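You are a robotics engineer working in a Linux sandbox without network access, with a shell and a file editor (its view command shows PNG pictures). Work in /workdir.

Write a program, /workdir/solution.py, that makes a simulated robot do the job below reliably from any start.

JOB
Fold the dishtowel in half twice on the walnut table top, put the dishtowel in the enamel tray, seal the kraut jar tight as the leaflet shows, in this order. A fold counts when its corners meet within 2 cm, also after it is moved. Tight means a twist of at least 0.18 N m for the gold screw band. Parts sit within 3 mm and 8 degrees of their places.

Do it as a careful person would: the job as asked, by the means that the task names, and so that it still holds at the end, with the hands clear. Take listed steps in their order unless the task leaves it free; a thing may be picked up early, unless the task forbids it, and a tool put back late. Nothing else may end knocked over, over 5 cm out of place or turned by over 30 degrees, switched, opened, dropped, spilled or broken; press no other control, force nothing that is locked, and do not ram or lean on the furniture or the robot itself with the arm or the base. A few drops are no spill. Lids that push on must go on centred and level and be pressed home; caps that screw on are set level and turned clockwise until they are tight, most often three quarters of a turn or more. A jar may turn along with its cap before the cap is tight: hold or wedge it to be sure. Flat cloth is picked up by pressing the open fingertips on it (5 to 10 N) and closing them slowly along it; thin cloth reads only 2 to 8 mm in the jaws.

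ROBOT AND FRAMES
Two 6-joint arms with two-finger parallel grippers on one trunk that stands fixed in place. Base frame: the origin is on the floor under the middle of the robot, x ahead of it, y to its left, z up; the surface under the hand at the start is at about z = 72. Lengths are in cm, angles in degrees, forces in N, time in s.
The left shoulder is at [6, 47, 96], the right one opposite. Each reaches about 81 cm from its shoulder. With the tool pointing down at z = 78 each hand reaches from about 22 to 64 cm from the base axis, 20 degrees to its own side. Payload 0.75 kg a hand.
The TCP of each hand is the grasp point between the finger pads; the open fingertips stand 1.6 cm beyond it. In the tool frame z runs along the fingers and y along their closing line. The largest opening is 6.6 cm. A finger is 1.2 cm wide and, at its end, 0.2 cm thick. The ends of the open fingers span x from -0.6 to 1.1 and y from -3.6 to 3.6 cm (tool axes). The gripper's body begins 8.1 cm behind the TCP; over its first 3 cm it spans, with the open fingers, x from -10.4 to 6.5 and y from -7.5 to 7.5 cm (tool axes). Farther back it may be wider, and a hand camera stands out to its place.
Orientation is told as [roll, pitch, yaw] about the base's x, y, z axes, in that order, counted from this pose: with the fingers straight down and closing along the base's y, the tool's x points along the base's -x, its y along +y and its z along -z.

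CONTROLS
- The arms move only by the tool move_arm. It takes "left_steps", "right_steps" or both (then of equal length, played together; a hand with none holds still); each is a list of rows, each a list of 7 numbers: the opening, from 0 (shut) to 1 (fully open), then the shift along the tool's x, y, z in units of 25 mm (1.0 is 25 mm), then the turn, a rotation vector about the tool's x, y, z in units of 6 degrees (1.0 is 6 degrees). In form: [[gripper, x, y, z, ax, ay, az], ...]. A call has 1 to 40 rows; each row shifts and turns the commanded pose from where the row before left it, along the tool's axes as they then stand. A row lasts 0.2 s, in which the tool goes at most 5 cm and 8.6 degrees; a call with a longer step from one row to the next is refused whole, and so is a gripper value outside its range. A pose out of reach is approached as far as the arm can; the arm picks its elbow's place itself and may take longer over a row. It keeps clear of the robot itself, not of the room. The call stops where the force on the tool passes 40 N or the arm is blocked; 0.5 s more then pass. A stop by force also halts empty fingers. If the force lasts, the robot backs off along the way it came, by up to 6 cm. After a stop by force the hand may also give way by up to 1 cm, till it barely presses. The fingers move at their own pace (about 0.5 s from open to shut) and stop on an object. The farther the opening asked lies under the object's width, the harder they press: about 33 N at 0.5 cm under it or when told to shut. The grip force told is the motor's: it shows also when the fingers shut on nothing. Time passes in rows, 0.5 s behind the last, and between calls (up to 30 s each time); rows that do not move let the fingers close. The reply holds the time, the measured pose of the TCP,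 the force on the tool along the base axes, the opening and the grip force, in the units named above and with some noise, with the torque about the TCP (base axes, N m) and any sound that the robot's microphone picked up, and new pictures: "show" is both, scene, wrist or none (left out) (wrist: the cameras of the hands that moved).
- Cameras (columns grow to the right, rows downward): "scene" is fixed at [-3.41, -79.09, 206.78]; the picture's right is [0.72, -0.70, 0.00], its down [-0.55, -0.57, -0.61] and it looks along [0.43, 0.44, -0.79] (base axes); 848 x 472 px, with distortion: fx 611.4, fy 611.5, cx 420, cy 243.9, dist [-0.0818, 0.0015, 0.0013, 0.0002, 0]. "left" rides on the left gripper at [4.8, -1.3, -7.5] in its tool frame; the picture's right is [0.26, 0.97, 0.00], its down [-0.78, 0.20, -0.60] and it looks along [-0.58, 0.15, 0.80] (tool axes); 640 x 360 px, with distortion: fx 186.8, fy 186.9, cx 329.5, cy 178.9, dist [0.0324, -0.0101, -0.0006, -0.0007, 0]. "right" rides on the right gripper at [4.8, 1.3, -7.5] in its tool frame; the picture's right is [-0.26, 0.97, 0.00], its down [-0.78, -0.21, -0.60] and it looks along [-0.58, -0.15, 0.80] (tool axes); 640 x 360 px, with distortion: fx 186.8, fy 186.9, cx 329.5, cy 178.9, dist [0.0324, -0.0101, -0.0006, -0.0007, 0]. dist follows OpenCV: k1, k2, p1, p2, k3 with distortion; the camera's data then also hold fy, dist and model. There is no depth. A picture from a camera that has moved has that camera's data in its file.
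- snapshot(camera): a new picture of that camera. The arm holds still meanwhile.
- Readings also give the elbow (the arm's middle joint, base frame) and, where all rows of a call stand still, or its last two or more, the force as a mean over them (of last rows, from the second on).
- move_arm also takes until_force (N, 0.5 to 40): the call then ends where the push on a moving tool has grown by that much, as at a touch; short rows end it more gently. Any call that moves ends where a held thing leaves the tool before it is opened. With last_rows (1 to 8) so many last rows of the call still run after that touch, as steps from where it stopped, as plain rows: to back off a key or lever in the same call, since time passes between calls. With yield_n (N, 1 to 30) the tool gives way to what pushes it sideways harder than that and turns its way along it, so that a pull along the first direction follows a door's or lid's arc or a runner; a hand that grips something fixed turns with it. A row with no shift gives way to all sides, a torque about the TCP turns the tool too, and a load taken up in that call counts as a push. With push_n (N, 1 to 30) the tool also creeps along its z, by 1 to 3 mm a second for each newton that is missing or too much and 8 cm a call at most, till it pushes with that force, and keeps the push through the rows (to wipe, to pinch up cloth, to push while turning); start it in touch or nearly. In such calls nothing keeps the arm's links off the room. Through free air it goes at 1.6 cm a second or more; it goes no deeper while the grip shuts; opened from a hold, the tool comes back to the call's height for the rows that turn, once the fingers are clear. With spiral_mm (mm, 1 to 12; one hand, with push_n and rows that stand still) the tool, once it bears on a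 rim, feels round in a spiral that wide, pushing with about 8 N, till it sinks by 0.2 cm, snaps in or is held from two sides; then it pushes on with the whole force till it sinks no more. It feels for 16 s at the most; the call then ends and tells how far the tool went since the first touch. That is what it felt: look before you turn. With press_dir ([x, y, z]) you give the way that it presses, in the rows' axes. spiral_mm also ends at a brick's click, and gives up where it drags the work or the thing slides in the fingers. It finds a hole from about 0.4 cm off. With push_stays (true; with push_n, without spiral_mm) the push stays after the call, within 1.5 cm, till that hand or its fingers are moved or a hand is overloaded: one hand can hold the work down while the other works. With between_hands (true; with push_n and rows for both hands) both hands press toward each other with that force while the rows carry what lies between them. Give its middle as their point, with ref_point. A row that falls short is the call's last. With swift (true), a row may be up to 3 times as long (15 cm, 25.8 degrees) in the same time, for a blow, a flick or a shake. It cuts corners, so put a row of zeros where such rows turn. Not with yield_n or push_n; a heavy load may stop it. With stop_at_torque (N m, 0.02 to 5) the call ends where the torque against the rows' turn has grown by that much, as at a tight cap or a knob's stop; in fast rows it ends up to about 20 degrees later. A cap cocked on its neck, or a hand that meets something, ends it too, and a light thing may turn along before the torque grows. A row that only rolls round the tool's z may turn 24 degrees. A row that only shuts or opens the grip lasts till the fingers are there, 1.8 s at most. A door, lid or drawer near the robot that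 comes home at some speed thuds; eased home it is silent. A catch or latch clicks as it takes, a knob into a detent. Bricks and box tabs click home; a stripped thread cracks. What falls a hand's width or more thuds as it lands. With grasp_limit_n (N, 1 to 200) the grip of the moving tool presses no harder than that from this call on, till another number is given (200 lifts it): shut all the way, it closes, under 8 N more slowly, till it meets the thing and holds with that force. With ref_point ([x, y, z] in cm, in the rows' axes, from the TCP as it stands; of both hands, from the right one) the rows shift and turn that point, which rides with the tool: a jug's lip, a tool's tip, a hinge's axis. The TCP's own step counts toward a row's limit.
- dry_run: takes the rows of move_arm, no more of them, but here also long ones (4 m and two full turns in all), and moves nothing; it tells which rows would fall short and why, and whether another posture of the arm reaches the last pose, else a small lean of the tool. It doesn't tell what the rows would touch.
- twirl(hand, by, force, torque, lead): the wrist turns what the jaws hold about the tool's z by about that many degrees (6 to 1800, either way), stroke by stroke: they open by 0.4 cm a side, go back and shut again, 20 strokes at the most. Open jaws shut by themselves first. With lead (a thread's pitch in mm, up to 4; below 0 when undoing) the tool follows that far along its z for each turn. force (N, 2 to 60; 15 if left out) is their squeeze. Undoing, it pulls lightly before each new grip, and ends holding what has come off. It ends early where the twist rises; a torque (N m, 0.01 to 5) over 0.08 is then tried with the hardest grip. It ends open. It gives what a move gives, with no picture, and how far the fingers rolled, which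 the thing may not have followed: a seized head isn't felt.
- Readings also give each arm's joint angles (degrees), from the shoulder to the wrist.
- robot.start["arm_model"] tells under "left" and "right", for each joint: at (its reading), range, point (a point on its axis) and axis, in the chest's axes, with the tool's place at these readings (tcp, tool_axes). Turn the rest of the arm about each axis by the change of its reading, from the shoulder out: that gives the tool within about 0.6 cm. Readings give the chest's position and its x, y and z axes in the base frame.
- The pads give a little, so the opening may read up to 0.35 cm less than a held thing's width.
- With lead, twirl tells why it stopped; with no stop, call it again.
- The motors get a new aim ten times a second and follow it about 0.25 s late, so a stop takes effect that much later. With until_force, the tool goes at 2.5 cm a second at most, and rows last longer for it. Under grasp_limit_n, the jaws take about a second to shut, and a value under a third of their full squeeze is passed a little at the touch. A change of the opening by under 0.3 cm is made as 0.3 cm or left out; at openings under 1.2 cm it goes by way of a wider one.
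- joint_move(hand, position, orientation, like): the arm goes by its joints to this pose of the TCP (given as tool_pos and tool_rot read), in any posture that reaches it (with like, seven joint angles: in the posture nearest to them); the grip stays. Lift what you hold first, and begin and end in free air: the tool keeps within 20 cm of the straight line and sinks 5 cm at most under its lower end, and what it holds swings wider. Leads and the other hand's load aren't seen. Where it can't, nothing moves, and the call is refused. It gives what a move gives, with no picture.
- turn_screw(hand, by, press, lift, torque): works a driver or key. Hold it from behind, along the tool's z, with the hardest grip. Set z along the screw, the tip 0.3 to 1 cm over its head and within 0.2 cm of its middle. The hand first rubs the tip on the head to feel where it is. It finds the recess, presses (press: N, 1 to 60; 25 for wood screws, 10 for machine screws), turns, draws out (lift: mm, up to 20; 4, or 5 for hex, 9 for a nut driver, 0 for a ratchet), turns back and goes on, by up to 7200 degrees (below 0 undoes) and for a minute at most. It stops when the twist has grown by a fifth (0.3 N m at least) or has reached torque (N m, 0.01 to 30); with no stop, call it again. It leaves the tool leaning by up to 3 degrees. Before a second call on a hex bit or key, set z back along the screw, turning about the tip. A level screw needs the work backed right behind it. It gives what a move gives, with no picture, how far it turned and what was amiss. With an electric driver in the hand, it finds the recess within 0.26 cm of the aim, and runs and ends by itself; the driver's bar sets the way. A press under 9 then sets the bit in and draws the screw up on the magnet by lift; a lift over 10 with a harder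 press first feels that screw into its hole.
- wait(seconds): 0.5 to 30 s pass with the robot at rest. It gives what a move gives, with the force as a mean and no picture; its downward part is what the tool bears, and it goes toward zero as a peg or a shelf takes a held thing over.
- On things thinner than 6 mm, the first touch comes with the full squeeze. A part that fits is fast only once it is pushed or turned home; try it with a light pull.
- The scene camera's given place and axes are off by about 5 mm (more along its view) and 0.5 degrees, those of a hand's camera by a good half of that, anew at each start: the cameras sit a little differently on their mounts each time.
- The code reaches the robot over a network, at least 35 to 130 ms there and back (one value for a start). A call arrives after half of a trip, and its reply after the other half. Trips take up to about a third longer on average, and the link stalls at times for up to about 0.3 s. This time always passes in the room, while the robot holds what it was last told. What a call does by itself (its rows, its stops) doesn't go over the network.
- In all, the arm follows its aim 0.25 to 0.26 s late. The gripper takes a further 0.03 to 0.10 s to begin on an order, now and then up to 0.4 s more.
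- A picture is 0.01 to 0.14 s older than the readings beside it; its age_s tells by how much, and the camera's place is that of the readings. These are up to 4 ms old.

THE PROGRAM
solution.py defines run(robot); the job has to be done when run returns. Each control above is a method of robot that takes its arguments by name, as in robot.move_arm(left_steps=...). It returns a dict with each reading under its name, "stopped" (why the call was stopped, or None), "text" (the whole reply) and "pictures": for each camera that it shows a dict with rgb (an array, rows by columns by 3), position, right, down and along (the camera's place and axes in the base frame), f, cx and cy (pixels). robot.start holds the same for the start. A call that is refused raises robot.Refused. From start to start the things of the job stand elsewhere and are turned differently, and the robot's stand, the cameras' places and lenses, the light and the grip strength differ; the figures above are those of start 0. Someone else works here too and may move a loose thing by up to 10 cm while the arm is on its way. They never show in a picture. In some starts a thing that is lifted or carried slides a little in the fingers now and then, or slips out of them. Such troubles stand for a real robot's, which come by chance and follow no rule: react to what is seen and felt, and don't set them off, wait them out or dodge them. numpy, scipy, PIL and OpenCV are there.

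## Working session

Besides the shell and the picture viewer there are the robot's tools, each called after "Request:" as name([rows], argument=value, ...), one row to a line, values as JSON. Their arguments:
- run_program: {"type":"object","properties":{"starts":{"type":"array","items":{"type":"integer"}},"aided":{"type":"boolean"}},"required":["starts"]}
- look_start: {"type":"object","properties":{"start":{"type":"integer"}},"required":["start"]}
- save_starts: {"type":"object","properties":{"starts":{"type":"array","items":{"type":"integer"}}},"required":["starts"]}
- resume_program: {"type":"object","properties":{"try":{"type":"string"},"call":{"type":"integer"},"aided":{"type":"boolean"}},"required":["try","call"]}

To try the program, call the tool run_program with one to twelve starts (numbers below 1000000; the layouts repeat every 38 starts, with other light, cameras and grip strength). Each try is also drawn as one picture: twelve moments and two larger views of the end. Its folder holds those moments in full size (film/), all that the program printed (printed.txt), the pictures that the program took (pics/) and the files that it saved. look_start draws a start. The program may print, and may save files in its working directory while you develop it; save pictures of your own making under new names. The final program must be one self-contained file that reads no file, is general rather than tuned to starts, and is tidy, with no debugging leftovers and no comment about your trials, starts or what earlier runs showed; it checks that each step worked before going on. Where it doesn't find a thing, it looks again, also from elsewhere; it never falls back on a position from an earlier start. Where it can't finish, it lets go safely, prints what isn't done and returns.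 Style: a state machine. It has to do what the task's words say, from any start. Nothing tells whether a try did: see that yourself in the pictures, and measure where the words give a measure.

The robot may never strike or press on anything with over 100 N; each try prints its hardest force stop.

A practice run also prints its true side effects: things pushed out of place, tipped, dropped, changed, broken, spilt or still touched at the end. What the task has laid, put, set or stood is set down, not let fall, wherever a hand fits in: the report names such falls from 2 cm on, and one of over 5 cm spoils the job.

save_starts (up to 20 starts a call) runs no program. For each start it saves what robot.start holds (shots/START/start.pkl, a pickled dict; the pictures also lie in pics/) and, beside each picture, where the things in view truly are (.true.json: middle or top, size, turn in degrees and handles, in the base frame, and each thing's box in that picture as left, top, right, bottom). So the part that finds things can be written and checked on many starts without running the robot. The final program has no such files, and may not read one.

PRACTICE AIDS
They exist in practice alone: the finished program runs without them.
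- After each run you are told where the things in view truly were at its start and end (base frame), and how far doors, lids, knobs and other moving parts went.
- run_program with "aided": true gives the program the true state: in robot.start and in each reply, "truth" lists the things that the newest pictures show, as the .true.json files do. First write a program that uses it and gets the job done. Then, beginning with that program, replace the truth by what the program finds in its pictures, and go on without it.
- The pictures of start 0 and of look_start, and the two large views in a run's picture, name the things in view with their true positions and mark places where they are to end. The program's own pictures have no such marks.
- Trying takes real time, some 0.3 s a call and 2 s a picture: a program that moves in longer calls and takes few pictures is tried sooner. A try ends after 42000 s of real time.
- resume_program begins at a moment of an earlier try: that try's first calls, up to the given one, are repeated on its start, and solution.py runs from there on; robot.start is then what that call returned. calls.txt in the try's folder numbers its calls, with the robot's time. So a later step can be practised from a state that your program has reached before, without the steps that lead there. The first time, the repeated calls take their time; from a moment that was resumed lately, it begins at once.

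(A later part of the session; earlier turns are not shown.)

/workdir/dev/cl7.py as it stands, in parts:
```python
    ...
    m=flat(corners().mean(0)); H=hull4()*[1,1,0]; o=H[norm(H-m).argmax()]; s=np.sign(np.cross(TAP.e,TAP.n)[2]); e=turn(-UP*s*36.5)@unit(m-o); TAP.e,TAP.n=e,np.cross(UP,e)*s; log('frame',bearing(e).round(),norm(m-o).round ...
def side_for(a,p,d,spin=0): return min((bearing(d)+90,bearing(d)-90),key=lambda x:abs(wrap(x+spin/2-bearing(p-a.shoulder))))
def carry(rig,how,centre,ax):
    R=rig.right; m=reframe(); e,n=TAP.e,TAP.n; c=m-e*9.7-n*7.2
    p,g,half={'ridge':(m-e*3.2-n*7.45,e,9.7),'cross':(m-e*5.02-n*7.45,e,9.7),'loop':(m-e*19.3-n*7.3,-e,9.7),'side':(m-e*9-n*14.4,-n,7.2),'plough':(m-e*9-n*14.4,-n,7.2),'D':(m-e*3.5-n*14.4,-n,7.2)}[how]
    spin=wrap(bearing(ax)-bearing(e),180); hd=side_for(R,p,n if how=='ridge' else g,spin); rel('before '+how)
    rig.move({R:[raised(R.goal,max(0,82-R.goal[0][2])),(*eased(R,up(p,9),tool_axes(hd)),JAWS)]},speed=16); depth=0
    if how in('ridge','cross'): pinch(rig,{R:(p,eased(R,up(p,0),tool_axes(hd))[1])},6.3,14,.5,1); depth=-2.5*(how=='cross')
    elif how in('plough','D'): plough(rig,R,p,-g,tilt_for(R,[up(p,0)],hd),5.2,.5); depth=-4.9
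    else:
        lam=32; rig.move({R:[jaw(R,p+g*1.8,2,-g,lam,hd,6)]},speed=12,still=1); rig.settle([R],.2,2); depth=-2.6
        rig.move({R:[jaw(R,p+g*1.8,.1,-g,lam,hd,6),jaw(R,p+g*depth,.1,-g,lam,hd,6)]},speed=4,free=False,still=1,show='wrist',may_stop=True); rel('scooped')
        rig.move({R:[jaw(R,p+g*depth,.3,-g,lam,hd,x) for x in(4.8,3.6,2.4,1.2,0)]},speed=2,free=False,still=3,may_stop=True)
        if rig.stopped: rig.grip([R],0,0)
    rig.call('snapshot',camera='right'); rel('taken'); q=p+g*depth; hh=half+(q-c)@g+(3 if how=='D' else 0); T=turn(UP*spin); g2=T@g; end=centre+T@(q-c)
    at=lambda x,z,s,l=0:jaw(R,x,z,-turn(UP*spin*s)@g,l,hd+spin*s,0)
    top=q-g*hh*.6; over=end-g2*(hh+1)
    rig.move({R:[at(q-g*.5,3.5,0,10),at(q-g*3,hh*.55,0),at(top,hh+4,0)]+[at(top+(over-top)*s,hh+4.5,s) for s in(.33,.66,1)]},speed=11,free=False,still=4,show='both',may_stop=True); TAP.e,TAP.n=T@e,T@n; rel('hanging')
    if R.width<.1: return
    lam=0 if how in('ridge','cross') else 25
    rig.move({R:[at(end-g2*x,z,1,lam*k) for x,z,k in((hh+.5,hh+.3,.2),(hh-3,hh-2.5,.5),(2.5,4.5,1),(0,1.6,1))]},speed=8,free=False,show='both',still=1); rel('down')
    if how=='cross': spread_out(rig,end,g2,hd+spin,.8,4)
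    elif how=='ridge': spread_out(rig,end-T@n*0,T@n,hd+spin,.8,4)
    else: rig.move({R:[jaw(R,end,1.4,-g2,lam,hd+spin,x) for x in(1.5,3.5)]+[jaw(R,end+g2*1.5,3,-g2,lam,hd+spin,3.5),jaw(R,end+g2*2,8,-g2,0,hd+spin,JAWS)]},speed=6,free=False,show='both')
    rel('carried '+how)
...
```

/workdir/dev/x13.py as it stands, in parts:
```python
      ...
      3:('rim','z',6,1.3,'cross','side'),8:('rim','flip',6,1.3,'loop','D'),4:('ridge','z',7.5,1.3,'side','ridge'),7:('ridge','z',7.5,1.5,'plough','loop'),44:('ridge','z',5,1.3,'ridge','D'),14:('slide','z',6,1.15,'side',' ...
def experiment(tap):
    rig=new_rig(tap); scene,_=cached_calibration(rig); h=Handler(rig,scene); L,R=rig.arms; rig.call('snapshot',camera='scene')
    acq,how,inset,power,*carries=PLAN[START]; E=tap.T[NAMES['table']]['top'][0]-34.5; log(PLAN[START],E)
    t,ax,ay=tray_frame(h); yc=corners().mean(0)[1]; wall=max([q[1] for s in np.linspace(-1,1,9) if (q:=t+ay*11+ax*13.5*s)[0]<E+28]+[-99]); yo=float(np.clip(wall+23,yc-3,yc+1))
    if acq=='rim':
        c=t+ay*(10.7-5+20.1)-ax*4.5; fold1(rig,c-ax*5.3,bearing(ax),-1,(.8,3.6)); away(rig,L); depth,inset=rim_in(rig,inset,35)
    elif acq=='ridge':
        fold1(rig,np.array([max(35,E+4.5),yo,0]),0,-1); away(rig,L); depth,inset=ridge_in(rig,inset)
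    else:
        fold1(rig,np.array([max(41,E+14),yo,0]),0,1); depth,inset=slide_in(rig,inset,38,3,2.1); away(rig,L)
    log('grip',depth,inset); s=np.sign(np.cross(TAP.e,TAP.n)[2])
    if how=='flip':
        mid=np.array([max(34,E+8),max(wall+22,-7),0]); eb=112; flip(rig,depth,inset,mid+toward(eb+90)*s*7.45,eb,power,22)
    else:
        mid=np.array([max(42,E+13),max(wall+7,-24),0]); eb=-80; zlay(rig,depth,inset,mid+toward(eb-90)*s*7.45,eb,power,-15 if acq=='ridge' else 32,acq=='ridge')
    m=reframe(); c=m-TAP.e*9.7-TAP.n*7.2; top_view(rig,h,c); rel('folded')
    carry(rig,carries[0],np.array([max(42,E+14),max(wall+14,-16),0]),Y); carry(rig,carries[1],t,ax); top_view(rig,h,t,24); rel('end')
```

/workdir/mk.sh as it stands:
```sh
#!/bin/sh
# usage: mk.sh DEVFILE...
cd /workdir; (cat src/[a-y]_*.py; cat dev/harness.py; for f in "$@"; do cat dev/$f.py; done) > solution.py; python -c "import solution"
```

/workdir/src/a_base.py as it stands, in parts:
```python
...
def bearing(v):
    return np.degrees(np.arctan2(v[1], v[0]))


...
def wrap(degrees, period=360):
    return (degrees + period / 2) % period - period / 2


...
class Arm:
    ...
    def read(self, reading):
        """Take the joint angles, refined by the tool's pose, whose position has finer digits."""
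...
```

```bash
cd /workdir; for s in 2 3 7; do echo == $s; cut -c1-150 /tmp/mock$s.txt | tail -22; done; grep -h -E "landed|lean|closed" /tmp/mock{0,5,13,8,6}.txt | cut -c1-100
```

```text
== 2
[17 t49] half laid [36. -3. 93.] 0.0
[18 t51] falling [ 38. -14.  86.] 21.0
[19 t55] landed [ 39. -23.  75.] 32.0
[19 t55] lean 32.0 [-0. -0. -0.]
[20 t56] aimed [ 39. -23.  74.] 32.0
[21 t59] released [ 39. -23.  81.] 16.0
[21 t59] frame -79.0 24.7 [[45.46993110539746, -3.079625287203982, 72.1], [45.46993110539746, -3.079625287203982, 72.1], [45.46993110539746, -3.079625
[22 t61] folded [ 39. -13.  85.] 10.0
[22 t61] frame -79.0 24.7 [[45.46993110539746, -3.079625287203982, 72.1], [45.46993110539746, -3.079625287203982, 72.1], [45.46993110539746, -3.079625
[22 t61] before ridge [ 39. -13.  85.] 10.0
[28 t71] taken [ 41. -21.  75.] 0.0
[29 t75] hanging [42. -5. 94.] 6.0
[30 t80] down [ 42. -23.  75.] 0.0
[31 t83] spread [ 40. -23.  74.] 1.0
[32 t84] carried ridge [ 40. -23.  80.] 1.0
[32 t84] frame -89.0 24.7 [[49.55000000000001, 4.999999999999994, 72.1], [49.55000000000001, 4.999999999999994, 72.1], [49.55000000000001, 4.999999999
[32 t84] before plough [ 40. -23.  80.] 1.0
[38 t95] taken [45. -6. 75.] 24.0
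[39 t102] hanging [ 48. -39.  88.] 0.0
[40 t105] down [ 51. -49.  75.] 25.0
[41 t108] carried plough [ 50. -48.  82.] 0.0
[42 t109] end [ 51. -44.  87.] 10.0
== 3
[17 t50] falling [42. -4. 86.] 21.0
[18 t53] landed [ 43. -13.  75.] 32.0
[18 t53] lean 32.0 [-0. -0. -0.]
[19 t54] aimed [ 43. -13.  74.] 32.0
[20 t57] released [ 43. -12.  81.] 16.0
[20 t57] frame -81.0 24.7 [[31.584141787925326, 3.8228105108566273, 72.1], [31.584141787925326, 3.8228105108566273, 72.1], [31.584141787925326, 3.8228
[21 t59] folded [37. -6. 85.] 6.0
[21 t59] frame -81.0 24.7 [[31.584141787925326, 3.8228105108566273, 72.1], [31.584141787925326, 3.8228105108566273, 72.1], [31.584141787925326, 3.8228
[21 t59] before cross [37. -6. 85.] 6.0
[27 t69] taken [ 41. -10.  75.] 0.0
[28 t73] hanging [41.  3. 90.] 18.0
[29 t77] down [ 42. -10.  75.] 0.0
[30 t79] spread [ 42. -12.  74.] 1.0
[31 t81] carried cross [ 42. -12.  80.] 1.0
[31 t81] frame -91.0 24.7 [[34.449999999999996, 13.350875103164322, 72.1], [34.449999999999996, 13.350875103164322, 72.1], [34.449999999999996, 13.350
[31 t81] before side [ 42. -12.  80.] 1.0
[34 t89] scooped [39.  2. 75.] 32.0
[36 t93] taken [36.  2. 74.] 32.0
[37 t99] hanging [ 52. -26.  90.] 0.0
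[40 t117] down [ 50. -39.  75.] 34.0
[41 t120] carried side [ 51. -37.  82.] 0.0
[42 t126] end [ 50. -32.  87.] 9.0
== 7
[20 t49] falling [39. -2. 83.] 7.0
[21 t52] landed [41. -8. 75.] 15.0
[21 t52] lean 15.0 [-0. -0. -0.]
[23 t56] spread [ 41. -11.  74.] 1.0
[24 t58] frame -81.0 24.7 [[31.584141787925326, 2.2018789202482236, 72.1], [31.584141787925326, 2.2018789202482236, 72.1], [31.584141787925326, 2.2018
[25 t61] folded [39. -6. 85.] 10.0
[25 t61] frame -81.0 24.7 [[31.584141787925326, 2.2018789202482236, 72.1], [31.584141787925326, 2.2018789202482236, 72.1], [31.584141787925326, 2.2018
[25 t61] before plough [39. -6. 85.] 10.0
[31 t71] taken [38. -8. 74.] 22.0
[32 t75] hanging [ 50. -10.  88.] 6.0
[33 t78] down [ 39. -10.  75.] 25.0
[34 t81] carried plough [ 41. -10.  82.] 0.0
[34 t81] frame -91.0 24.7 [[42.899999999999984, 0.3299435125559215, 72.1], [42.899999999999984, 0.3299435125559215, 72.1], [42.899999999999984, 0.3299
[34 t81] before loop [ 41. -10.  82.] 0.0
[35 t85] NO REACH right [50.28 -1.04 75.59] [ 52.  85.   1. -17. 118.  50.]
[38 t90] NO REACH right [50.28 -1.04 73.69] [ 52.  86.   2. -16. 116.  50.]
[39 t94] scooped [50. -5. 76.] 26.0
[41 t97] taken [50. -3. 74.] 28.0
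[42 t104] hanging [ 60. -44.  95.] 0.0
[43 t109] down [ 43. -36.  75.] 25.0
[44 t112] carried loop [ 45. -37.  82.] 0.0
[45 t114] end [ 50. -37.  87.] 10.0
[13 t32] closed 0.3 [[0.0, 0.0, 0.0], [0.0, 0.0, 0.0]] 38.00000000000001
[19 t47] landed [36. -6. 75.] 22.0
[19 t47] lean 22.0 [-0. -0. -0.]
[13 t32] closed 0.3 [[0.0, 0.0, 0.0], [0.0, 0.0, 0.0]] 38.00000000000001
[19 t48] landed [35. -6. 75.] 22.0
[19 t48] lean 22.0 [-0. -0.  0.]
[13 t32] closed 0.3 [[0.0, 0.0, 0.0], [0.0, 0.0, 0.0]] 38.00000000000001
[19 t47] landed [33. -7. 75.] 22.0
[19 t47] lean 22.0 [-0. -0. -0.]
[14 t35] closed 0.3 [[51.499004066311684, -1.4245259619740729, 72.1], [56.37377780251758, -41.126372
[18 t45] landed [36. -8. 75.] 22.0
[18 t45] lean 22.0 [-0. -0. -0.]
[13 t32] closed 0.3 [[0.0, 0.0, 0.0], [0.0, 0.0, 0.0]] 38.00000000000001
[19 t55] landed [ 42. -23.  75.] 32.0
[19 t55] lean 32.0 [-0. -0.  0.]
```

```bash
cd /workdir; python - <<'E'
s=open('dev/cl7.py').read()
s=s.replace("def side_for(a,p,d,spin=0): return min((bearing(d)+90,bearing(d)-90),key=lambda x:abs(wrap(x+spin/2-bearing(p-a.shoulder))))","def side_for(a,p,d,spin,q): return min((bearing(d)+90,bearing(d)-90),key=lambda x:max(abs(k:=wrap(x-bearing(p-a.shoulder))),abs(k+spin+bearing(p-a.shoulder)-bearing(q-a.shoulder))))")
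s=s.replace("n if how=='ridge' else g,spin)","n if how=='ridge' else g,spin,centre)")
open('dev/cl7.py','w').write(s)
s=open('dev/x13.py').read()
i=s.index('def experiment')
s='''PLAN={0:('slide','flip',5,1.3,'loop','ridge'),2:('slide','z',5,1.3,'ridge','cross'),5:('slide','flip',7.5,1.5,'ridge','loop'),6:('slide','z',7.5,1.5,'cross','ridge'),11:('slide','z',3.5,1.3,'D','ridge'),13:('slide','flip',6,1.15,'plough','loop'),
      3:('rim','z',6,1.3,'side','plough'),8:('rim','flip',6,1.3,'side','D'),4:('ridge','z',7.5,1.3,'side','ridge'),7:('ridge','z',7.5,1.5,'plough','side'),44:('ridge','z',5,1.3,'D','cross'),14:('slide','z',6,1.15,'ridge','ridge')}
'''+s[i:].replace("max(42,E+13),max(wall+7,-24)","max(38,E+11),max(wall+7,-24)").replace("max(42,E+14),max(wall+14,-16)","max(38,E+12),max(wall+14,-16)")
open('dev/x13.py','w').write(s)
E
./mk.sh cl2 cl7 x13; cd dev; OMP_NUM_THREADS=1 python mockd.py "[0,2,5,6,11,13,3,8,4,7,14]"
```

```text
0 ok t106 gap (8.9, 2) near (26.4, 21) low (74.4, 13) bad 0 [] noreach 0
2 ok t115 gap (9,) near (26.7, 13) low (74.6, 13) bad 0 [] noreach 0
5 ok t108 gap (9,) near (25.3, 21) low (74.4, 13) bad 0 [] noreach 0
6 ok t112 gap (9,) near (29.0, 13) low (74.5, 13) bad 0 [] noreach 0
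11 ok t109 gap (9,) near (18.6, 34) low (74.5, 13) bad 0 [] noreach 0
13 ok t106 gap (9,) near (22.6, 33) low (74.5, 13) bad 0 [] noreach 0
3 ok t110 gap (9,) near (16.1, 23) low (75.5, 25) bad 0 [] noreach 0
8 ok t101 gap (9,) near (17.6, 23) low (75.5, 4) bad 0 [] noreach 0
4 ok t108 gap (9,) near (16.1, 27) low (75.5, 29) bad 0 [] noreach 0
7 ok t109 gap (9,) near (21.1, 29) low (76.2, 29) bad 0 [] noreach 0
14 ok t116 gap (9,) near (27.5, 13) low (74.4, 13) bad 0 [] noreach 0
```

```bash
cd /workdir; sed -i "s/max(38,E+11),max(wall+7,-24)/max(38,E+11)+4*(acq!='slide'),max(wall+7,-24)/; s/max(34,E+8),max(wall+22,-7)/max(34,E+8)+3*(acq!='slide'),max(wall+22,-7)/; s/max(38,E+12),max(wall+14,-16)/max(38,E+12)+3*(acq!='slide'),max(wall+14,-16)/" dev/x13.py; ./mk.sh cl2 cl7 x13; cd dev; OMP_NUM_THREADS=1 python mockd.py "[3,8,4,7]"
```

```text
3 ok t110 gap (9,) near (20.1, 23) low (75.5, 25) bad 0 [] noreach 0
8 ok t99 gap (9,) near (22.1, 23) low (75.5, 4) bad 0 [] noreach 0
4 ok t108 gap (9,) near (20.0, 27) low (75.5, 29) bad 0 [] noreach 0
7 ok t109 gap (9,) near (25.3, 29) low (76.0, 29) bad 0 [] noreach 0
```

Request:
run_program(starts=[0,2,3,4,5,6,7,8,11,13,14,44], aided=true)

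```text
start 0: the program ran to its end; ended at 117 s after 45 calls; force stops 0; side effects: none; picture: runs/029_start0/film.png
truly, at the start (base frame, cm): dishtowel middle [50.9, -5.1, 72.1], its own corners [[35.7, 15.8, 72.1], [35.7, -24.4, 72.1], [65.5, -25.4, 72.1], [65.4, 14.9, 72.1]], 100% lying open; walnut table top top [64.0, -3.0, 72.0], turned -90.0 degrees; enamel tray top [62.4, -41.7, 72.4], turned -114.0 degrees; kraut jar middle [67.7, 20.4, 77.7], turned 87.0 degrees; stoneware pickle weight middle [48.4, 36.5, 73.0], turned -60.0 degrees; orange jar gasket middle [68.4, 36.6, 74.4], turned -96.0 degrees; white airlock lid middle [50.7, 22.9, 73.0], turned -70.0 degrees; black rubber bung middle [50.1, 29.0, 72.9], turned 98.0 degrees; clear airlock chamber middle [40.1, 34.4, 74.5], turned 155.0 degrees; green airlock bell middle [57.9, 23.4, 73.5], turned -62.0 degrees; gold screw band middle [53.5, 51.2, 72.9], turned 62.0 degrees; red airlock cap middle [41.9, 31.6, 72.8], turned -80.0 degrees
truly, at the end (base frame, cm): dishtowel middle [66.0, -40.9, 73.6], its own corners [[56.7, -39.9, 72.5], [63.2, -48.4, 72.6], [50.7, -45.2, 72.5], [58.3, -40.1, 72.5]], 29% lying open; walnut table top top [64.0, -3.0, 72.0], turned -90.0 degrees; enamel tray top [62.4, -41.7, 72.4], turned -114.0 degrees; kraut jar middle [67.7, 20.4, 77.7], turned 87.0 degrees; stoneware pickle weight middle [48.4, 36.5, 73.0], turned -60.0 degrees; orange jar gasket middle [68.4, 36.6, 74.4], turned -96.0 degrees; white airlock lid middle [50.7, 22.9, 73.0], turned -70.0 degrees; black rubber bung middle [50.1, 29.0, 72.9], turned 98.0 degrees; clear airlock chamber middle [40.1, 34.4, 74.5], turned 155.0 degrees; green airlock bell middle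 [57.9, 23.4, 73.5], turned -62.0 degrees; gold screw band middle [53.5, 51.2, 72.9], turned 62.0 degrees; red airlock cap middle [41.9, 31.6, 72.8], turned -80.0 degrees; enamel tray middle [62.4, -41.7, 73.2], turned -114.0 degrees; airlock parts board middle [62.5, 37.3, 73.5], turned -96.0 degrees

start 2: the program ran to its end; ended at 134 s after 47 calls; force stops 0; side effects: none; picture: runs/029_start2/film.png
truly, at the start (base frame, cm): dishtowel middle [43.9, -9.4, 72.1], its own corners [[29.8, 12.3, 72.1], [27.8, -27.9, 72.1], [57.4, -30.4, 72.1], [59.4, 9.8, 72.1]], 100% lying open; walnut table top top [59.0, -8.0, 72.0], turned -90.0 degrees; enamel tray top [50.6, -46.4, 72.4], turned -73.0 degrees; kraut jar middle [61.9, 19.6, 77.7], turned -152.0 degrees; stoneware pickle weight middle [36.6, 20.6, 73.0], turned -141.0 degrees; orange jar gasket middle [62.1, 35.1, 74.4], turned -114.0 degrees; white airlock lid middle [34.6, 28.0, 73.0], turned 180.0 degrees; black rubber bung middle [44.6, 16.0, 72.9], turned -178.0 degrees; clear airlock chamber middle [61.9, 41.9, 74.5], turned 108.0 degrees; green airlock bell middle [39.9, 37.5, 73.5], turned 55.0 degrees; gold screw band middle [45.7, 24.5, 72.9], turned -113.0 degrees; red airlock cap middle [29.9, 17.8, 72.8], turned -28.0 degrees; airlock parts board middle [56.7, 37.5, 73.5], turned -114.0 degrees
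truly, at the end (base frame, cm): dishtowel middle [45.8, -43.8, 73.7], its own corners [[34.1, -46.6, 73.4], [48.8, -55.9, 73.3], [35.6, -41.8, 73.2], [34.4, -33.8, 73.1]], 32% lying open; walnut table top top [59.0, -8.0, 72.0], turned -90.0 degrees; enamel tray top [50.6, -46.4, 72.4], turned -73.0 degrees; kraut jar middle [61.9, 19.6, 77.7], turned -152.0 degrees; stoneware pickle weight middle [36.6, 20.6, 73.0], turned -141.0 degrees; orange jar gasket middle [62.1, 35.1, 74.4], turned -114.0 degrees; white airlock lid middle [34.6, 28.0, 73.0], turned 180.0 degrees; black rubber bung middle [44.6, 16.0, 72.9], turned -178.0 degrees; clear airlock chamber middle [61.9, 41.9, 74.5], turned 108.0 degrees; green airlock bell middle [39.9, 37.5, 73.5], turned 55.0 degrees; gold screw band middle [45.7, 24.5, 72.9], turned -113.0 degrees; red airlock cap middle [29.9, 17.8, 72.8], turned -28.0 degrees; enamel tray middle [50.6, -46.4, 73.2], turned -73.0 degrees; airlock parts board middle [56.7, 37.5, 73.5], turned -114.0 degrees

start 3: the program ran to its end; ended at 118 s after 40 calls; force stops 1, the hardest at 48 N; side effects: none; picture: runs/029_start3/film.png
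truly, at the start (base frame, cm): dishtowel middle [45.9, -0.1, 72.1], its own corners [[30.7, 20.8, 72.1], [30.7, -19.4, 72.1], [60.5, -20.4, 72.1], [60.4, 19.9, 72.1]], 100% lying open; walnut table top top [59.0, 2.0, 72.0], turned -90.0 degrees; enamel tray top [50.7, -34.0, 72.4], turned -96.0 degrees; kraut jar middle [51.0, 30.5, 77.7], turned 166.0 degrees; stoneware pickle weight middle [61.9, 26.5, 73.0], turned 3.0 degrees; orange jar gasket middle [57.7, 45.5, 74.4], turned -96.0 degrees; white airlock lid middle [37.8, 30.6, 73.0], turned 128.0 degrees; black rubber bung middle [65.6, 43.7, 72.9], turned 84.0 degrees; clear airlock chamber middle [51.9, 51.9, 74.5], turned 129.0 degrees; green airlock bell middle [69.7, 31.0, 73.5], turned -70.0 degrees; gold screw band middle [33.9, 46.8, 72.9], turned -153.0 degrees; red airlock cap middle [29.0, 31.0, 72.8], turned -39.0 degrees; airlock parts board middle [51.7, 46.2, 73.5], turned -96.0 degrees; enamel tray middle [50.7, -34.0, 73.2], turned -96.0 degrees
truly, at the end (base frame, cm): dishtowel middle [42.8, -9.0, 73.8], its own corners [[48.4, -20.5, 72.1], [44.5, -11.4, 75.3], [48.0, -17.9, 72.1], [49.7, -10.3, 72.1]], 22% lying open; walnut table top top [59.0, 2.0, 72.0], turned -90.0 degrees; enamel tray top [50.7, -34.0, 72.4], turned -96.0 degrees; kraut jar middle [51.0, 30.5, 77.7], turned 166.0 degrees; stoneware pickle weight middle [61.9, 26.5, 73.0], turned 3.0 degrees; orange jar gasket middle [57.7, 45.5, 74.4], turned -96.0 degrees; white airlock lid middle [37.8, 30.6, 73.0], turned 128.0 degrees; black rubber bung middle [65.6, 43.7, 72.9], turned 84.0 degrees; clear airlock chamber middle [51.9, 51.9, 74.5], turned 129.0 degrees; green airlock bell middle [69.7, 31.0, 73.5],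 turned -70.0 degrees; gold screw band middle [33.9, 46.8, 72.9], turned -153.0 degrees; red airlock cap middle [29.0, 31.0, 72.8], turned -39.0 degrees; enamel tray middle [50.7, -34.0, 73.2], turned -96.0 degrees; airlock parts board middle [51.7, 46.2, 73.5], turned -96.0 degrees

start 4: the program ran to its end; ended at 76 s after 29 calls; force stops 0; side effects: none; picture: runs/029_start4/film.png
truly, at the start (base frame, cm): dishtowel middle [45.9, -0.1, 72.1], its own corners [[30.7, 20.8, 72.1], [30.7, -19.4, 72.1], [60.5, -20.4, 72.1], [60.4, 19.9, 72.1]], 100% lying open; walnut table top top [59.0, 2.0, 72.0], turned -90.0 degrees; enamel tray top [53.2, -38.2, 72.4], turned -89.0 degrees; kraut jar middle [56.6, 25.5, 77.7], turned -81.0 degrees; stoneware pickle weight middle [52.5, 33.8, 73.0], turned -3.0 degrees; orange jar gasket middle [54.8, 43.5, 74.4], turned -103.0 degrees; white airlock lid middle [45.5, 31.3, 73.0], turned -146.0 degrees; black rubber bung middle [62.1, 48.4, 72.9], turned -80.0 degrees; clear airlock chamber middle [25.9, 31.7, 74.5], turned 35.0 degrees; green airlock bell middle [66.7, 26.1, 73.5], turned 24.0 degrees; gold screw band middle [35.3, 25.6, 72.9], turned -27.0 degrees; red airlock cap middle [34.6, 40.8, 72.8], turned 49.0 degrees; airlock parts board middle [49.0, 44.8, 73.5], turned -103.0 degrees
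truly, at the end (base frame, cm): dishtowel middle [42.2, -8.2, 72.9], its own corners [[42.0, -17.3, 72.1], [31.3, -6.5, 72.1], [49.6, -11.4, 72.2], [53.3, -17.9, 72.2]], 33% lying open; walnut table top top [59.0, 2.0, 72.0], turned -90.0 degrees; enamel tray top [53.2, -38.2, 72.4], turned -89.0 degrees; kraut jar middle [56.6, 25.5, 77.7], turned -81.0 degrees; stoneware pickle weight middle [52.5, 33.8, 73.0], turned -3.0 degrees; orange jar gasket middle [54.8, 43.5, 74.4], turned -103.0 degrees; white airlock lid middle [45.5, 31.3, 73.0], turned -146.0 degrees; black rubber bung middle [62.1, 48.4, 72.9], turned -80.0 degrees; clear airlock chamber middle [25.9, 31.7, 74.5], turned 35.0 degrees; green airlock bell middle [66.7, 26.1, 73.5], turned 24.0 degrees; gold screw band middle [35.3, 25.6, 72.9], turned -27.0 degrees; red airlock cap middle [34.6, 40.8, 72.8], turned 49.0 degrees; airlock parts board middle [49.0, 44.8, 73.5], turned -103.0 degrees; enamel tray middle [53.2, -38.2, 73.2], turned -89.0 degrees
ttle([R],.2,2); depth=-2.6
            ~~~~~~~~^^^^^^^^^^^^^^^^^^^^^^^^^^^^^^^^^^^^^^^^^^^^^^^^^^^^^
  File "solution.py", line 643, in move
    raise Trouble("a move was cut short: " + self.stopped)
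<run_path>.Trouble: a move was cut short: right hand out of reach, approached as far as the arm can

start 5: the program ran to its end; ended at 95 s after 36 calls; force stops 0; side effects: none; picture: runs/029_start5/film.png
truly, at the start (base frame, cm): dishtowel middle [44.2, -0.2, 72.1], its own corners [[28.0, 20.0, 72.1], [29.8, -20.1, 72.1], [59.5, -19.8, 72.1], [57.7, 20.4, 72.1]], 100% lying open; walnut table top top [59.0, 2.0, 72.0], turned -90.0 degrees; kraut jar middle [52.9, 33.0, 77.7], turned -90.0 degrees; stoneware pickle weight middle [45.3, 54.7, 73.0], turned -55.0 degrees; orange jar gasket middle [56.5, 43.0, 74.4], turned -90.0 degrees; white airlock lid middle [66.5, 47.4, 73.0], turned -114.0 degrees; black rubber bung middle [51.9, 49.0, 72.9], turned -23.0 degrees; clear airlock chamber middle [37.5, 26.7, 74.5], turned 41.0 degrees; green airlock bell middle [72.1, 30.7, 73.5], turned 37.0 degrees; gold screw band middle [28.6, 36.0, 72.9], turned 167.0 degrees; red airlock cap middle [40.9, 24.5, 72.8], turned 122.0 degrees; airlock parts board middle [50.5, 43.0, 73.5], turned -90.0 degrees; kraut jar leaflet middle [75.6, -0.2, 85.3], turned -83.0 degrees
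truly, at the end (base frame, cm): dishtowel middle [34.9, -10.4, 74.1], its own corners [[36.3, -6.1, 72.1], [32.8, -6.8, 73.6], [30.4, -5.5, 72.1], [37.0, -8.7, 72.3]], 19% lying open; walnut table top top [59.0, 2.0, 72.0], turned -90.0 degrees; kraut jar middle [52.9, 33.0, 77.7], turned -90.0 degrees; stoneware pickle weight middle [45.3, 54.7, 73.0], turned -55.0 degrees; orange jar gasket middle [56.5, 43.0, 74.4], turned -90.0 degrees; white airlock lid middle [66.5, 47.4, 73.0], turned -114.0 degrees; black rubber bung middle [51.9, 49.0, 72.9], turned -23.0 degrees; clear airlock chamber middle [37.5, 26.7, 74.5], turned 41.0 degrees; green airlock bell middle [72.1, 30.7, 73.5], turned 37.0 degrees; gold screw band middle [28.6, 36.0, 72.9], turned 167.0 degrees; red airlock cap middle [40.9, 24.5, 72.8], turned 122.0 degrees; airlock parts board middle [50.5, 43.0, 73.5], turned -90.0 degrees; enamel tray middle [56.0, -38.0, 73.2], turned -95.0 degrees
ttle([R],.2,2); depth=-2.6
            ~~~~~~~~^^^^^^^^^^^^^^^^^^^^^^^^^^^^^^^^^^^^^^^^^^^^^^^^^^^^^
  File "solution.py", line 643, in move
    raise Trouble("a move was cut short: " + self.stopped)
<run_path>.Trouble: a move was cut short: right hand out of reach, approached as far as the arm can

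start 6: the program ran to its end; ended at 132 s after 47 calls; force stops 0; side effects: none; picture: runs/029_start6/film.png
truly, at the start (base frame, cm): dishtowel middle [46.9, -5.9, 72.1], its own corners [[30.7, 14.3, 72.1], [32.5, -25.8, 72.1], [62.2, -25.6, 72.1], [60.4, 14.6, 72.1]], 100% lying open; walnut table top top [59.0, -3.0, 72.0], turned -90.0 degrees; enamel tray top [43.9, -43.5, 72.4], turned -79.0 degrees; kraut jar middle [60.3, 21.4, 77.7], turned -77.0 degrees; stoneware pickle weight middle [38.5, 21.3, 73.0], turned -180.0 degrees; orange jar gasket middle [56.0, 38.3, 74.4], turned -87.0 degrees; white airlock lid middle [49.0, 20.5, 73.0], turned -34.0 degrees; black rubber bung middle [44.9, 28.9, 72.9], turned 150.0 degrees; clear airlock chamber middle [33.4, 28.0, 74.5], turned -162.0 degrees; green airlock bell middle [51.1, 46.0, 73.5], turned 124.0 degrees; gold screw band middle [31.7, 35.8, 72.9], turned 151.0 degrees; red airlock cap middle [64.4, 34.2, 72.8], turned 137.0 degrees; airlock parts board middle [50.0, 38.0, 73.5], turned -87.0 degrees
truly, at the end (base frame, cm): dishtowel middle [39.2, -41.8, 74.0], its own corners [[51.3, -37.0, 72.5], [46.2, -37.6, 73.1], [45.3, -42.4, 72.5], [39.2, -44.1, 73.0]], 22% lying open; walnut table top top [59.0, -3.0, 72.0], turned -90.0 degrees; enamel tray top [43.9, -43.5, 72.4], turned -79.0 degrees; kraut jar middle [60.3, 21.4, 77.7], turned -77.0 degrees; stoneware pickle weight middle [38.5, 21.3, 73.0], turned -180.0 degrees; orange jar gasket middle [56.0, 38.3, 74.4], turned -87.0 degrees; white airlock lid middle [49.0, 20.5, 73.0], turned -34.0 degrees; black rubber bung middle [44.9, 28.9, 72.9], turned 150.0 degrees; clear airlock chamber middle [33.4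, 28.0, 74.5], turned -162.0 degrees; green airlock bell middle [51.1, 46.0, 73.5], turned 124.0 degrees; gold screw band middle [31.7, 35.8, 72.9], turned 151.0 degrees; red airlock cap middle [64.4, 34.2, 72.8], turned 137.0 degrees; enamel tray middle [43.9, -43.5, 73.2], turned -79.0 degrees; airlock parts board middle [50.0, 38.0, 73.5], turned -87.0 degrees

start 7: the program ran to its end; ended at 103 s after 41 calls; force stops 0; side effects: kraut towel is still touched; picture: runs/029_start7/film.png
truly, at the start (base frame, cm): dishtowel middle [43.4, 0.2, 72.1], its own corners [[28.6, 21.4, 72.1], [27.9, -18.8, 72.1], [57.6, -20.4, 72.1], [58.2, 19.9, 72.1]], 100% lying open; walnut table top top [59.0, 2.0, 72.0], turned -90.0 degrees; enamel tray top [50.2, -39.2, 72.4], turned -117.0 degrees; kraut jar middle [49.4, 30.0, 77.7], turned -2.0 degrees; stoneware pickle weight middle [69.2, 40.2, 73.0], turned -7.0 degrees; orange jar gasket middle [56.4, 45.1, 74.4], turned -78.0 degrees; white airlock lid middle [38.8, 27.2, 73.0], turned -108.0 degrees; black rubber bung middle [53.3, 35.7, 73.1], turned 38.0 degrees; clear airlock chamber middle [31.0, 42.7, 74.5], turned 58.0 degrees; green airlock bell middle [27.3, 33.3, 73.5], turned 139.0 degrees; gold screw band middle [28.1, 26.1, 72.9], turned -152.0 degrees; red airlock cap middle [67.7, 29.9, 72.8], turned 64.0 degrees; airlock parts board middle [50.5, 43.9, 73.5], turned -78.0 degrees; enamel tray middle [50.2, -39.2, 73.2], turned -117.0 degrees
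truly, at the end (base frame, cm): dishtowel middle [44.8, -6.0, 73.5], its own corners [[40.6, -15.2, 72.1], [43.0, -11.5, 72.4], [47.1, -3.3, 73.1], [55.0, -12.3, 72.1]], 25% lying open; walnut table top top [59.0, 2.0, 72.0], turned -90.0 degrees; enamel tray top [50.2, -39.2, 72.4], turned -117.0 degrees; kraut jar middle [49.4, 30.0, 77.7], turned -2.0 degrees; stoneware pickle weight middle [69.2, 40.2, 73.0], turned -7.0 degrees; orange jar gasket middle [56.4, 45.1, 74.4], turned -78.0 degrees; white airlock lid middle [38.8, 27.2, 73.0], turned -108.0 degrees; black rubber bung middle [53.3, 35.7, 73.1], turned 38.0 degrees; clear airlock chamber middle [31.0, 42.7, 74.5], turned 58.0 degrees; green airlock bell middle [27.3, 33.3, 73.5], turned 139.0 degrees; gold screw band middle [28.1, 26.1, 72.9], turned -152.0 degrees; red airlock cap middle [67.7, 29.9, 72.8], turned 64.0 degrees; airlock parts board middle [50.5, 43.9, 73.5], turned -78.0 degrees; kraut jar leaflet middle [78.2, 2.7, 85.3], turned -82.0 degrees; enamel tray middle [50.2, -39.2, 73.2], turned -117.0 degrees
ttle([R],.2,2); depth=-2.6
            ~~~~~~~~^^^^^^^^^^^^^^^^^^^^^^^^^^^^^^^^^^^^^^^^^^^^^^^^^^^^^
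  File "solution.py", line 643, in move
    raise Trouble("a move was cut short: " + self.stopped)
<run_path>.Trouble: a move was cut short: right hand out of reach, approached as far as the arm can

start 8: the program ran to its end; ended at 111 s after 45 calls; force stops 0; side effects: none; picture: runs/029_start8/film.png
truly, at the start (base frame, cm): dishtowel middle [49.3, -11.0, 72.1], its own corners [[34.2, 10.0, 72.1], [34.0, -30.2, 72.1], [63.7, -31.4, 72.1], [63.9, 8.9, 72.1]], 100% lying open; walnut table top top [59.0, -8.0, 72.0], turned -90.0 degrees; enamel tray top [54.5, -47.2, 72.4], turned -83.0 degrees; kraut jar middle [61.6, 20.3, 77.7], turned -163.0 degrees; stoneware pickle weight middle [46.2, 12.3, 73.0], turned 179.0 degrees; orange jar gasket middle [55.8, 32.6, 74.4], turned -105.0 degrees; white airlock lid middle [42.7, 21.4, 73.0], turned 8.0 degrees; black rubber bung middle [63.4, 37.8, 72.9], turned -95.0 degrees; clear airlock chamber middle [50.7, 22.5, 74.5], turned -55.0 degrees; green airlock bell middle [37.1, 28.3, 73.5], turned 4.0 degrees; gold screw band middle [31.1, 16.8, 72.9], turned 168.0 degrees; red airlock cap middle [28.7, 33.8, 72.8], turned 116.0 degrees; airlock parts board middle [50.0, 34.1, 73.5], turned -105.0 degrees
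truly, at the end (base frame, cm): dishtowel middle [59.0, -50.5, 74.2], its own corners [[67.5, -52.3, 72.5], [65.5, -56.6, 72.8], [68.4, -55.5, 72.5], [65.1, -56.1, 72.6]], 18% lying open; walnut table top top [59.0, -8.0, 72.0], turned -90.0 degrees; enamel tray top [54.7, -47.1, 72.4], turned -85.0 degrees; kraut jar middle [61.6, 20.3, 77.7], turned -163.0 degrees; stoneware pickle weight middle [46.2, 12.3, 73.0], turned 179.0 degrees; orange jar gasket middle [55.8, 32.6, 74.4], turned -105.0 degrees; white airlock lid middle [42.7, 21.4, 73.0], turned 8.0 degrees; black rubber bung middle [63.4, 37.8, 72.9], turned -95.0 degrees; clear airlock chamber middle [50.7, 22.5, 74.5], turned -55.0 degrees; green airlock bell middle [37.1, 28.3, 73.5], turned 4.0 degrees; gold screw band middle [31.1, 16.8, 72.9], turned 168.0 degrees; red airlock cap middle [28.7, 33.8, 72.8], turned 116.0 degrees; enamel tray middle [54.7, -47.1, 73.2], turned -85.0 degrees; airlock parts board middle [50.0, 34.1, 73.5], turned -105.0 degrees

start 11: the program ran to its end; ended at 123 s after 46 calls; force stops 0; side effects: none; picture: runs/029_start11/film.png
truly, at the start (base frame, cm): dishtowel middle [40.9, -5.1, 72.1], its own corners [[25.7, 15.8, 72.1], [25.7, -24.4, 72.1], [55.5, -25.4, 72.1], [55.4, 14.9, 72.1]], 100% lying open; walnut table top top [54.0, -3.0, 72.0], turned -90.0 degrees; enamel tray top [53.4, -42.0, 72.4], turned -64.0 degrees; kraut jar middle [50.2, 23.0, 77.7], turned -82.0 degrees; stoneware pickle weight middle [34.5, 34.6, 73.0], turned -134.0 degrees; orange jar gasket middle [59.2, 39.2, 74.4], turned -124.0 degrees; white airlock lid middle [30.5, 24.7, 73.0], turned 24.0 degrees; black rubber bung middle [32.7, 16.5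, 72.9], turned 171.0 degrees; clear airlock chamber middle [44.3, 17.7, 73.6], turned 1.0 degrees; green airlock bell middle [60.6, 24.2, 73.5], turned -45.0 degrees; gold screw band middle [36.4, 43.7, 72.9], turned 162.0 degrees; red airlock cap middle [37.3, 21.2, 72.8], turned 2.0 degrees; kraut jar leaflet middle [74.2, -0.6, 85.3], turned -94.0 degrees; airlock parts board middle [54.3, 42.5, 73.5], turned -124.0 degrees
truly, at the end (base frame, cm): dishtowel middle [52.4, -41.4, 74.1], its own corners [[40.8, -37.6, 72.5], [55.8, -29.1, 72.6], [55.7, -29.3, 72.8], [40.1, -44.4, 72.5]], 26% lying open; walnut table top top [54.0, -3.0, 72.0], turned -90.0 degrees; enamel tray top [53.4, -42.0, 72.4], turned -64.0 degrees; kraut jar middle [50.2, 23.0, 77.7], turned -82.0 degrees; stoneware pickle weight middle [34.5, 34.6, 73.0], turned -134.0 degrees; orange jar gasket middle [59.2, 39.2, 74.4], turned -124.0 degrees; white airlock lid middle [30.5, 24.7, 73.0], turned 24.0 degrees; black rubber bung middle [32.7, 16.4, 73.0], turned 171.0 degrees; clear airlock chamber middle [44.3, 17.7, 73.6], turned 1.0 degrees; green airlock bell middle [60.6, 24.2, 73.5], turned -45.0 degrees; gold screw band middle [36.4, 43.7, 72.9], turned 162.0 degrees; red airlock cap middle [37.3, 21.2, 72.8], turned 2.0 degrees; enamel tray middle [53.4, -42.0, 73.2], turned -64.0 degrees; airlock parts board middle [54.3, 42.5, 73.5], turned -124.0 degrees; kraut jar leaflet middle [74.2, -0.6, 85.3], turned -94.0 degrees
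truly, parts that move: right garden window slides from 0 (shut) to 700 (open) mm: -0 at the start, -0 to -0 on the way, -0 at the end

start 13: the program ran to its end; ended at 120 s after 46 calls; force stops 0; side effects: none; picture: runs/029_start13/film.png
truly, at the start (base frame, cm): dishtowel middle [41.0, -5.1, 72.1], its own corners [[25.7, 15.8, 72.1], [25.8, -24.4, 72.1], [55.5, -25.4, 72.1], [55.4, 14.9, 72.1]], 100% lying open; walnut table top top [54.0, -3.0, 72.0], turned -90.0 degrees; kraut jar middle [50.3, 21.0, 77.7], turned -96.0 degrees; stoneware pickle weight middle [53.9, 29.7, 73.0], turned -98.0 degrees; orange jar gasket middle [62.3, 44.4, 74.4], turned -69.0 degrees; white airlock lid middle [38.5, 21.5, 73.0], turned -90.0 degrees; black rubber bung middle [42.5, 16.4, 72.9], turned 11.0 degrees; clear airlock chamber middle [36.3, 45.3, 74.5], turned -61.0 degrees; green airlock bell middle [23.6, 38.3, 73.5], turned -63.0 degrees; gold screw band middle [28.8, 21.1, 72.9], turned -162.0 degrees; red airlock cap middle [37.4, 34.6, 72.8], turned -117.0 degrees; airlock parts board middle [56.7, 42.3, 73.5], turned -69.0 degrees
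truly, at the end (base frame, cm): dishtowel middle [46.0, -43.7, 73.2], its own corners [[33.0, -45.4, 73.7], [35.5, -47.3, 72.6], [36.4, -49.2, 72.5], [41.9, -46.0, 72.6]], 28% lying open; walnut table top top [54.0, -3.0, 72.0], turned -90.0 degrees; enamel tray top [46.4, -44.2, 72.4], turned -101.0 degrees; kraut jar middle [50.3, 21.0, 77.7], turned -96.0 degrees; stoneware pickle weight middle [53.9, 29.7, 73.0], turned -98.0 degrees; orange jar gasket middle [62.3, 44.4, 74.4], turned -69.0 degrees; white airlock lid middle [38.5, 21.5, 73.0], turned -90.0 degrees; black rubber bung middle [42.5, 16.4, 72.9], turned 11.0 degrees; clear airlock chamber middle [36.3, 45.3, 74.5], turned -61.0 degrees; green airlock bell middle [23.6, 38.3, 73.5], turned -63.0 degrees; gold screw band middle [28.8, 21.1, 72.9], turned -162.0 degrees; red airlock cap middle [37.4, 34.6, 72.8], turned -117.0 degrees; enamel tray middle [46.4, -44.2, 73.2], turned -101.0 degrees; airlock parts board middle [56.7, 42.3, 73.5], turned -69.0 degrees

start 14: the program ran to its end; ended at 134 s after 49 calls; force stops 0; side effects: none; picture: runs/029_start14/film.png
truly, at the start (base frame, cm): dishtowel middle [47.4, -1.5, 72.1], its own corners [[32.1, 19.4, 72.1], [32.1, -20.8, 72.1], [61.8, -21.8, 72.1], [61.8, 18.4, 72.1]], 100% lying open; walnut table top top [59.0, 2.0, 72.0], turned -90.0 degrees; enamel tray top [54.0, -38.2, 72.4], turned -117.0 degrees; kraut jar middle [50.1, 29.1, 77.7], turned -71.0 degrees; stoneware pickle weight middle [67.7, 33.8, 73.0], turned -110.0 degrees; orange jar gasket middle [56.5, 43.0, 74.4], turned -90.0 degrees; white airlock lid middle [60.8, 32.5, 73.0], turned 98.0 degrees; black rubber bung middle [62.9,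 40.4, 72.9], turned -159.0 degrees; clear airlock chamber middle [26.3, 29.6, 74.5], turned 118.0 degrees; green airlock bell middle [36.7, 33.7, 73.5], turned 156.0 degrees; gold screw band middle [55.5, 55.7, 72.9], turned -122.0 degrees; red airlock cap middle [37.7, 24.5, 72.8], turned -49.0 degrees; airlock parts board middle [50.5, 43.0, 73.5], turned -90.0 degrees
truly, at the end (base frame, cm): dishtowel middle [52.7, -43.0, 74.1], its own corners [[43.6, -35.2, 73.4], [43.6, -40.8, 72.9], [42.4, -41.0, 72.5], [44.2, -39.7, 72.6]], 20% lying open; walnut table top top [59.0, 2.0, 72.0], turned -90.0 degrees; enamel tray top [54.0, -38.2, 72.4], turned -117.0 degrees; kraut jar middle [50.1, 29.1, 77.7], turned -71.0 degrees; stoneware pickle weight middle [67.7, 33.8, 73.0], turned -110.0 degrees; orange jar gasket middle [56.5, 43.0, 74.4], turned -90.0 degrees; white airlock lid middle [60.8, 32.5, 73.0], turned 98.0 degrees; black rubber bung middle [62.9, 40.4, 72.9], turned -159.0 degrees; clear airlock chamber middle [26.3, 29.6, 74.5], turned 118.0 degrees; green airlock bell middle [36.7, 33.7, 73.5], turned 156.0 degrees; gold screw band middle [55.5, 55.7, 72.9], turned -122.0 degrees; red airlock cap middle [37.7, 24.5, 72.8], turned -49.0 degrees; enamel tray middle [54.0, -38.2, 73.2], turned -117.0 degrees; airlock parts board middle [50.5, 43.0, 73.5], turned -90.0 degrees

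start 44: the program ran to its end; ended at 126 s after 49 calls; force stops 0; side effects: none; picture: runs/029_start44/film.png
truly, at the start (base frame, cm): dishtowel middle [46.9, -5.9, 72.1], its own corners [[30.7, 14.3, 72.1], [32.5, -25.8, 72.1], [62.2, -25.5, 72.1], [60.4, 14.7, 72.1]], 100% lying open; walnut table top top [59.0, -3.0, 72.0], turned -90.0 degrees; enamel tray top [43.9, -43.5, 72.4], turned -79.0 degrees; kraut jar middle [60.2, 21.4, 77.7], turned -77.0 degrees; stoneware pickle weight middle [38.5, 21.4, 73.0], turned -180.0 degrees; orange jar gasket middle [55.9, 38.3, 74.4], turned -87.0 degrees; white airlock lid middle [48.9, 20.6, 73.0], turned -34.0 degrees; black rubber bung middle [44.9, 28.9, 72.9], turned 150.0 degrees; clear airlock chamber middle [33.4, 28.0, 74.5], turned -161.0 degrees; green airlock bell middle [51.1, 46.1, 73.5], turned 124.0 degrees; gold screw band middle [31.7, 35.8, 72.9], turned 151.0 degrees; red airlock cap middle [64.4, 34.2, 72.8], turned 137.0 degrees; airlock parts board middle [49.9, 38.0, 73.5], turned -87.0 degrees
truly, at the end (base frame, cm): dishtowel middle [45.3, -43.1, 74.2], its own corners [[58.8, -35.0, 74.3], [43.8, -43.6, 72.5], [43.3, -55.2, 75.7], [57.2, -44.1, 72.5]], 25% lying open; walnut table top top [59.0, -3.0, 72.0], turned -90.0 degrees; enamel tray top [43.9, -43.5, 72.4], turned -79.0 degrees; kraut jar middle [60.2, 21.4, 77.7], turned -77.0 degrees; stoneware pickle weight middle [38.5, 21.4, 73.0], turned -180.0 degrees; orange jar gasket middle [55.9, 38.3, 74.4], turned -87.0 degrees; white airlock lid middle [48.9, 20.6, 73.0], turned -34.0 degrees; black rubber bung middle [44.9, 28.9, 72.9], turned 150.0 degrees; clear airlock chamber middle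 [33.4, 28.0, 74.5], turned -161.0 degrees; green airlock bell middle [51.1, 46.1, 73.5], turned 124.0 degrees; gold screw band middle [31.7, 35.8, 72.9], turned 151.0 degrees; red airlock cap middle [64.4, 34.2, 72.8], turned 137.0 degrees; enamel tray middle [43.9, -43.5, 73.2], turned -79.0 degrees; airlock parts board middle [49.9, 38.0, 73.5], turned -87.0 degrees
```

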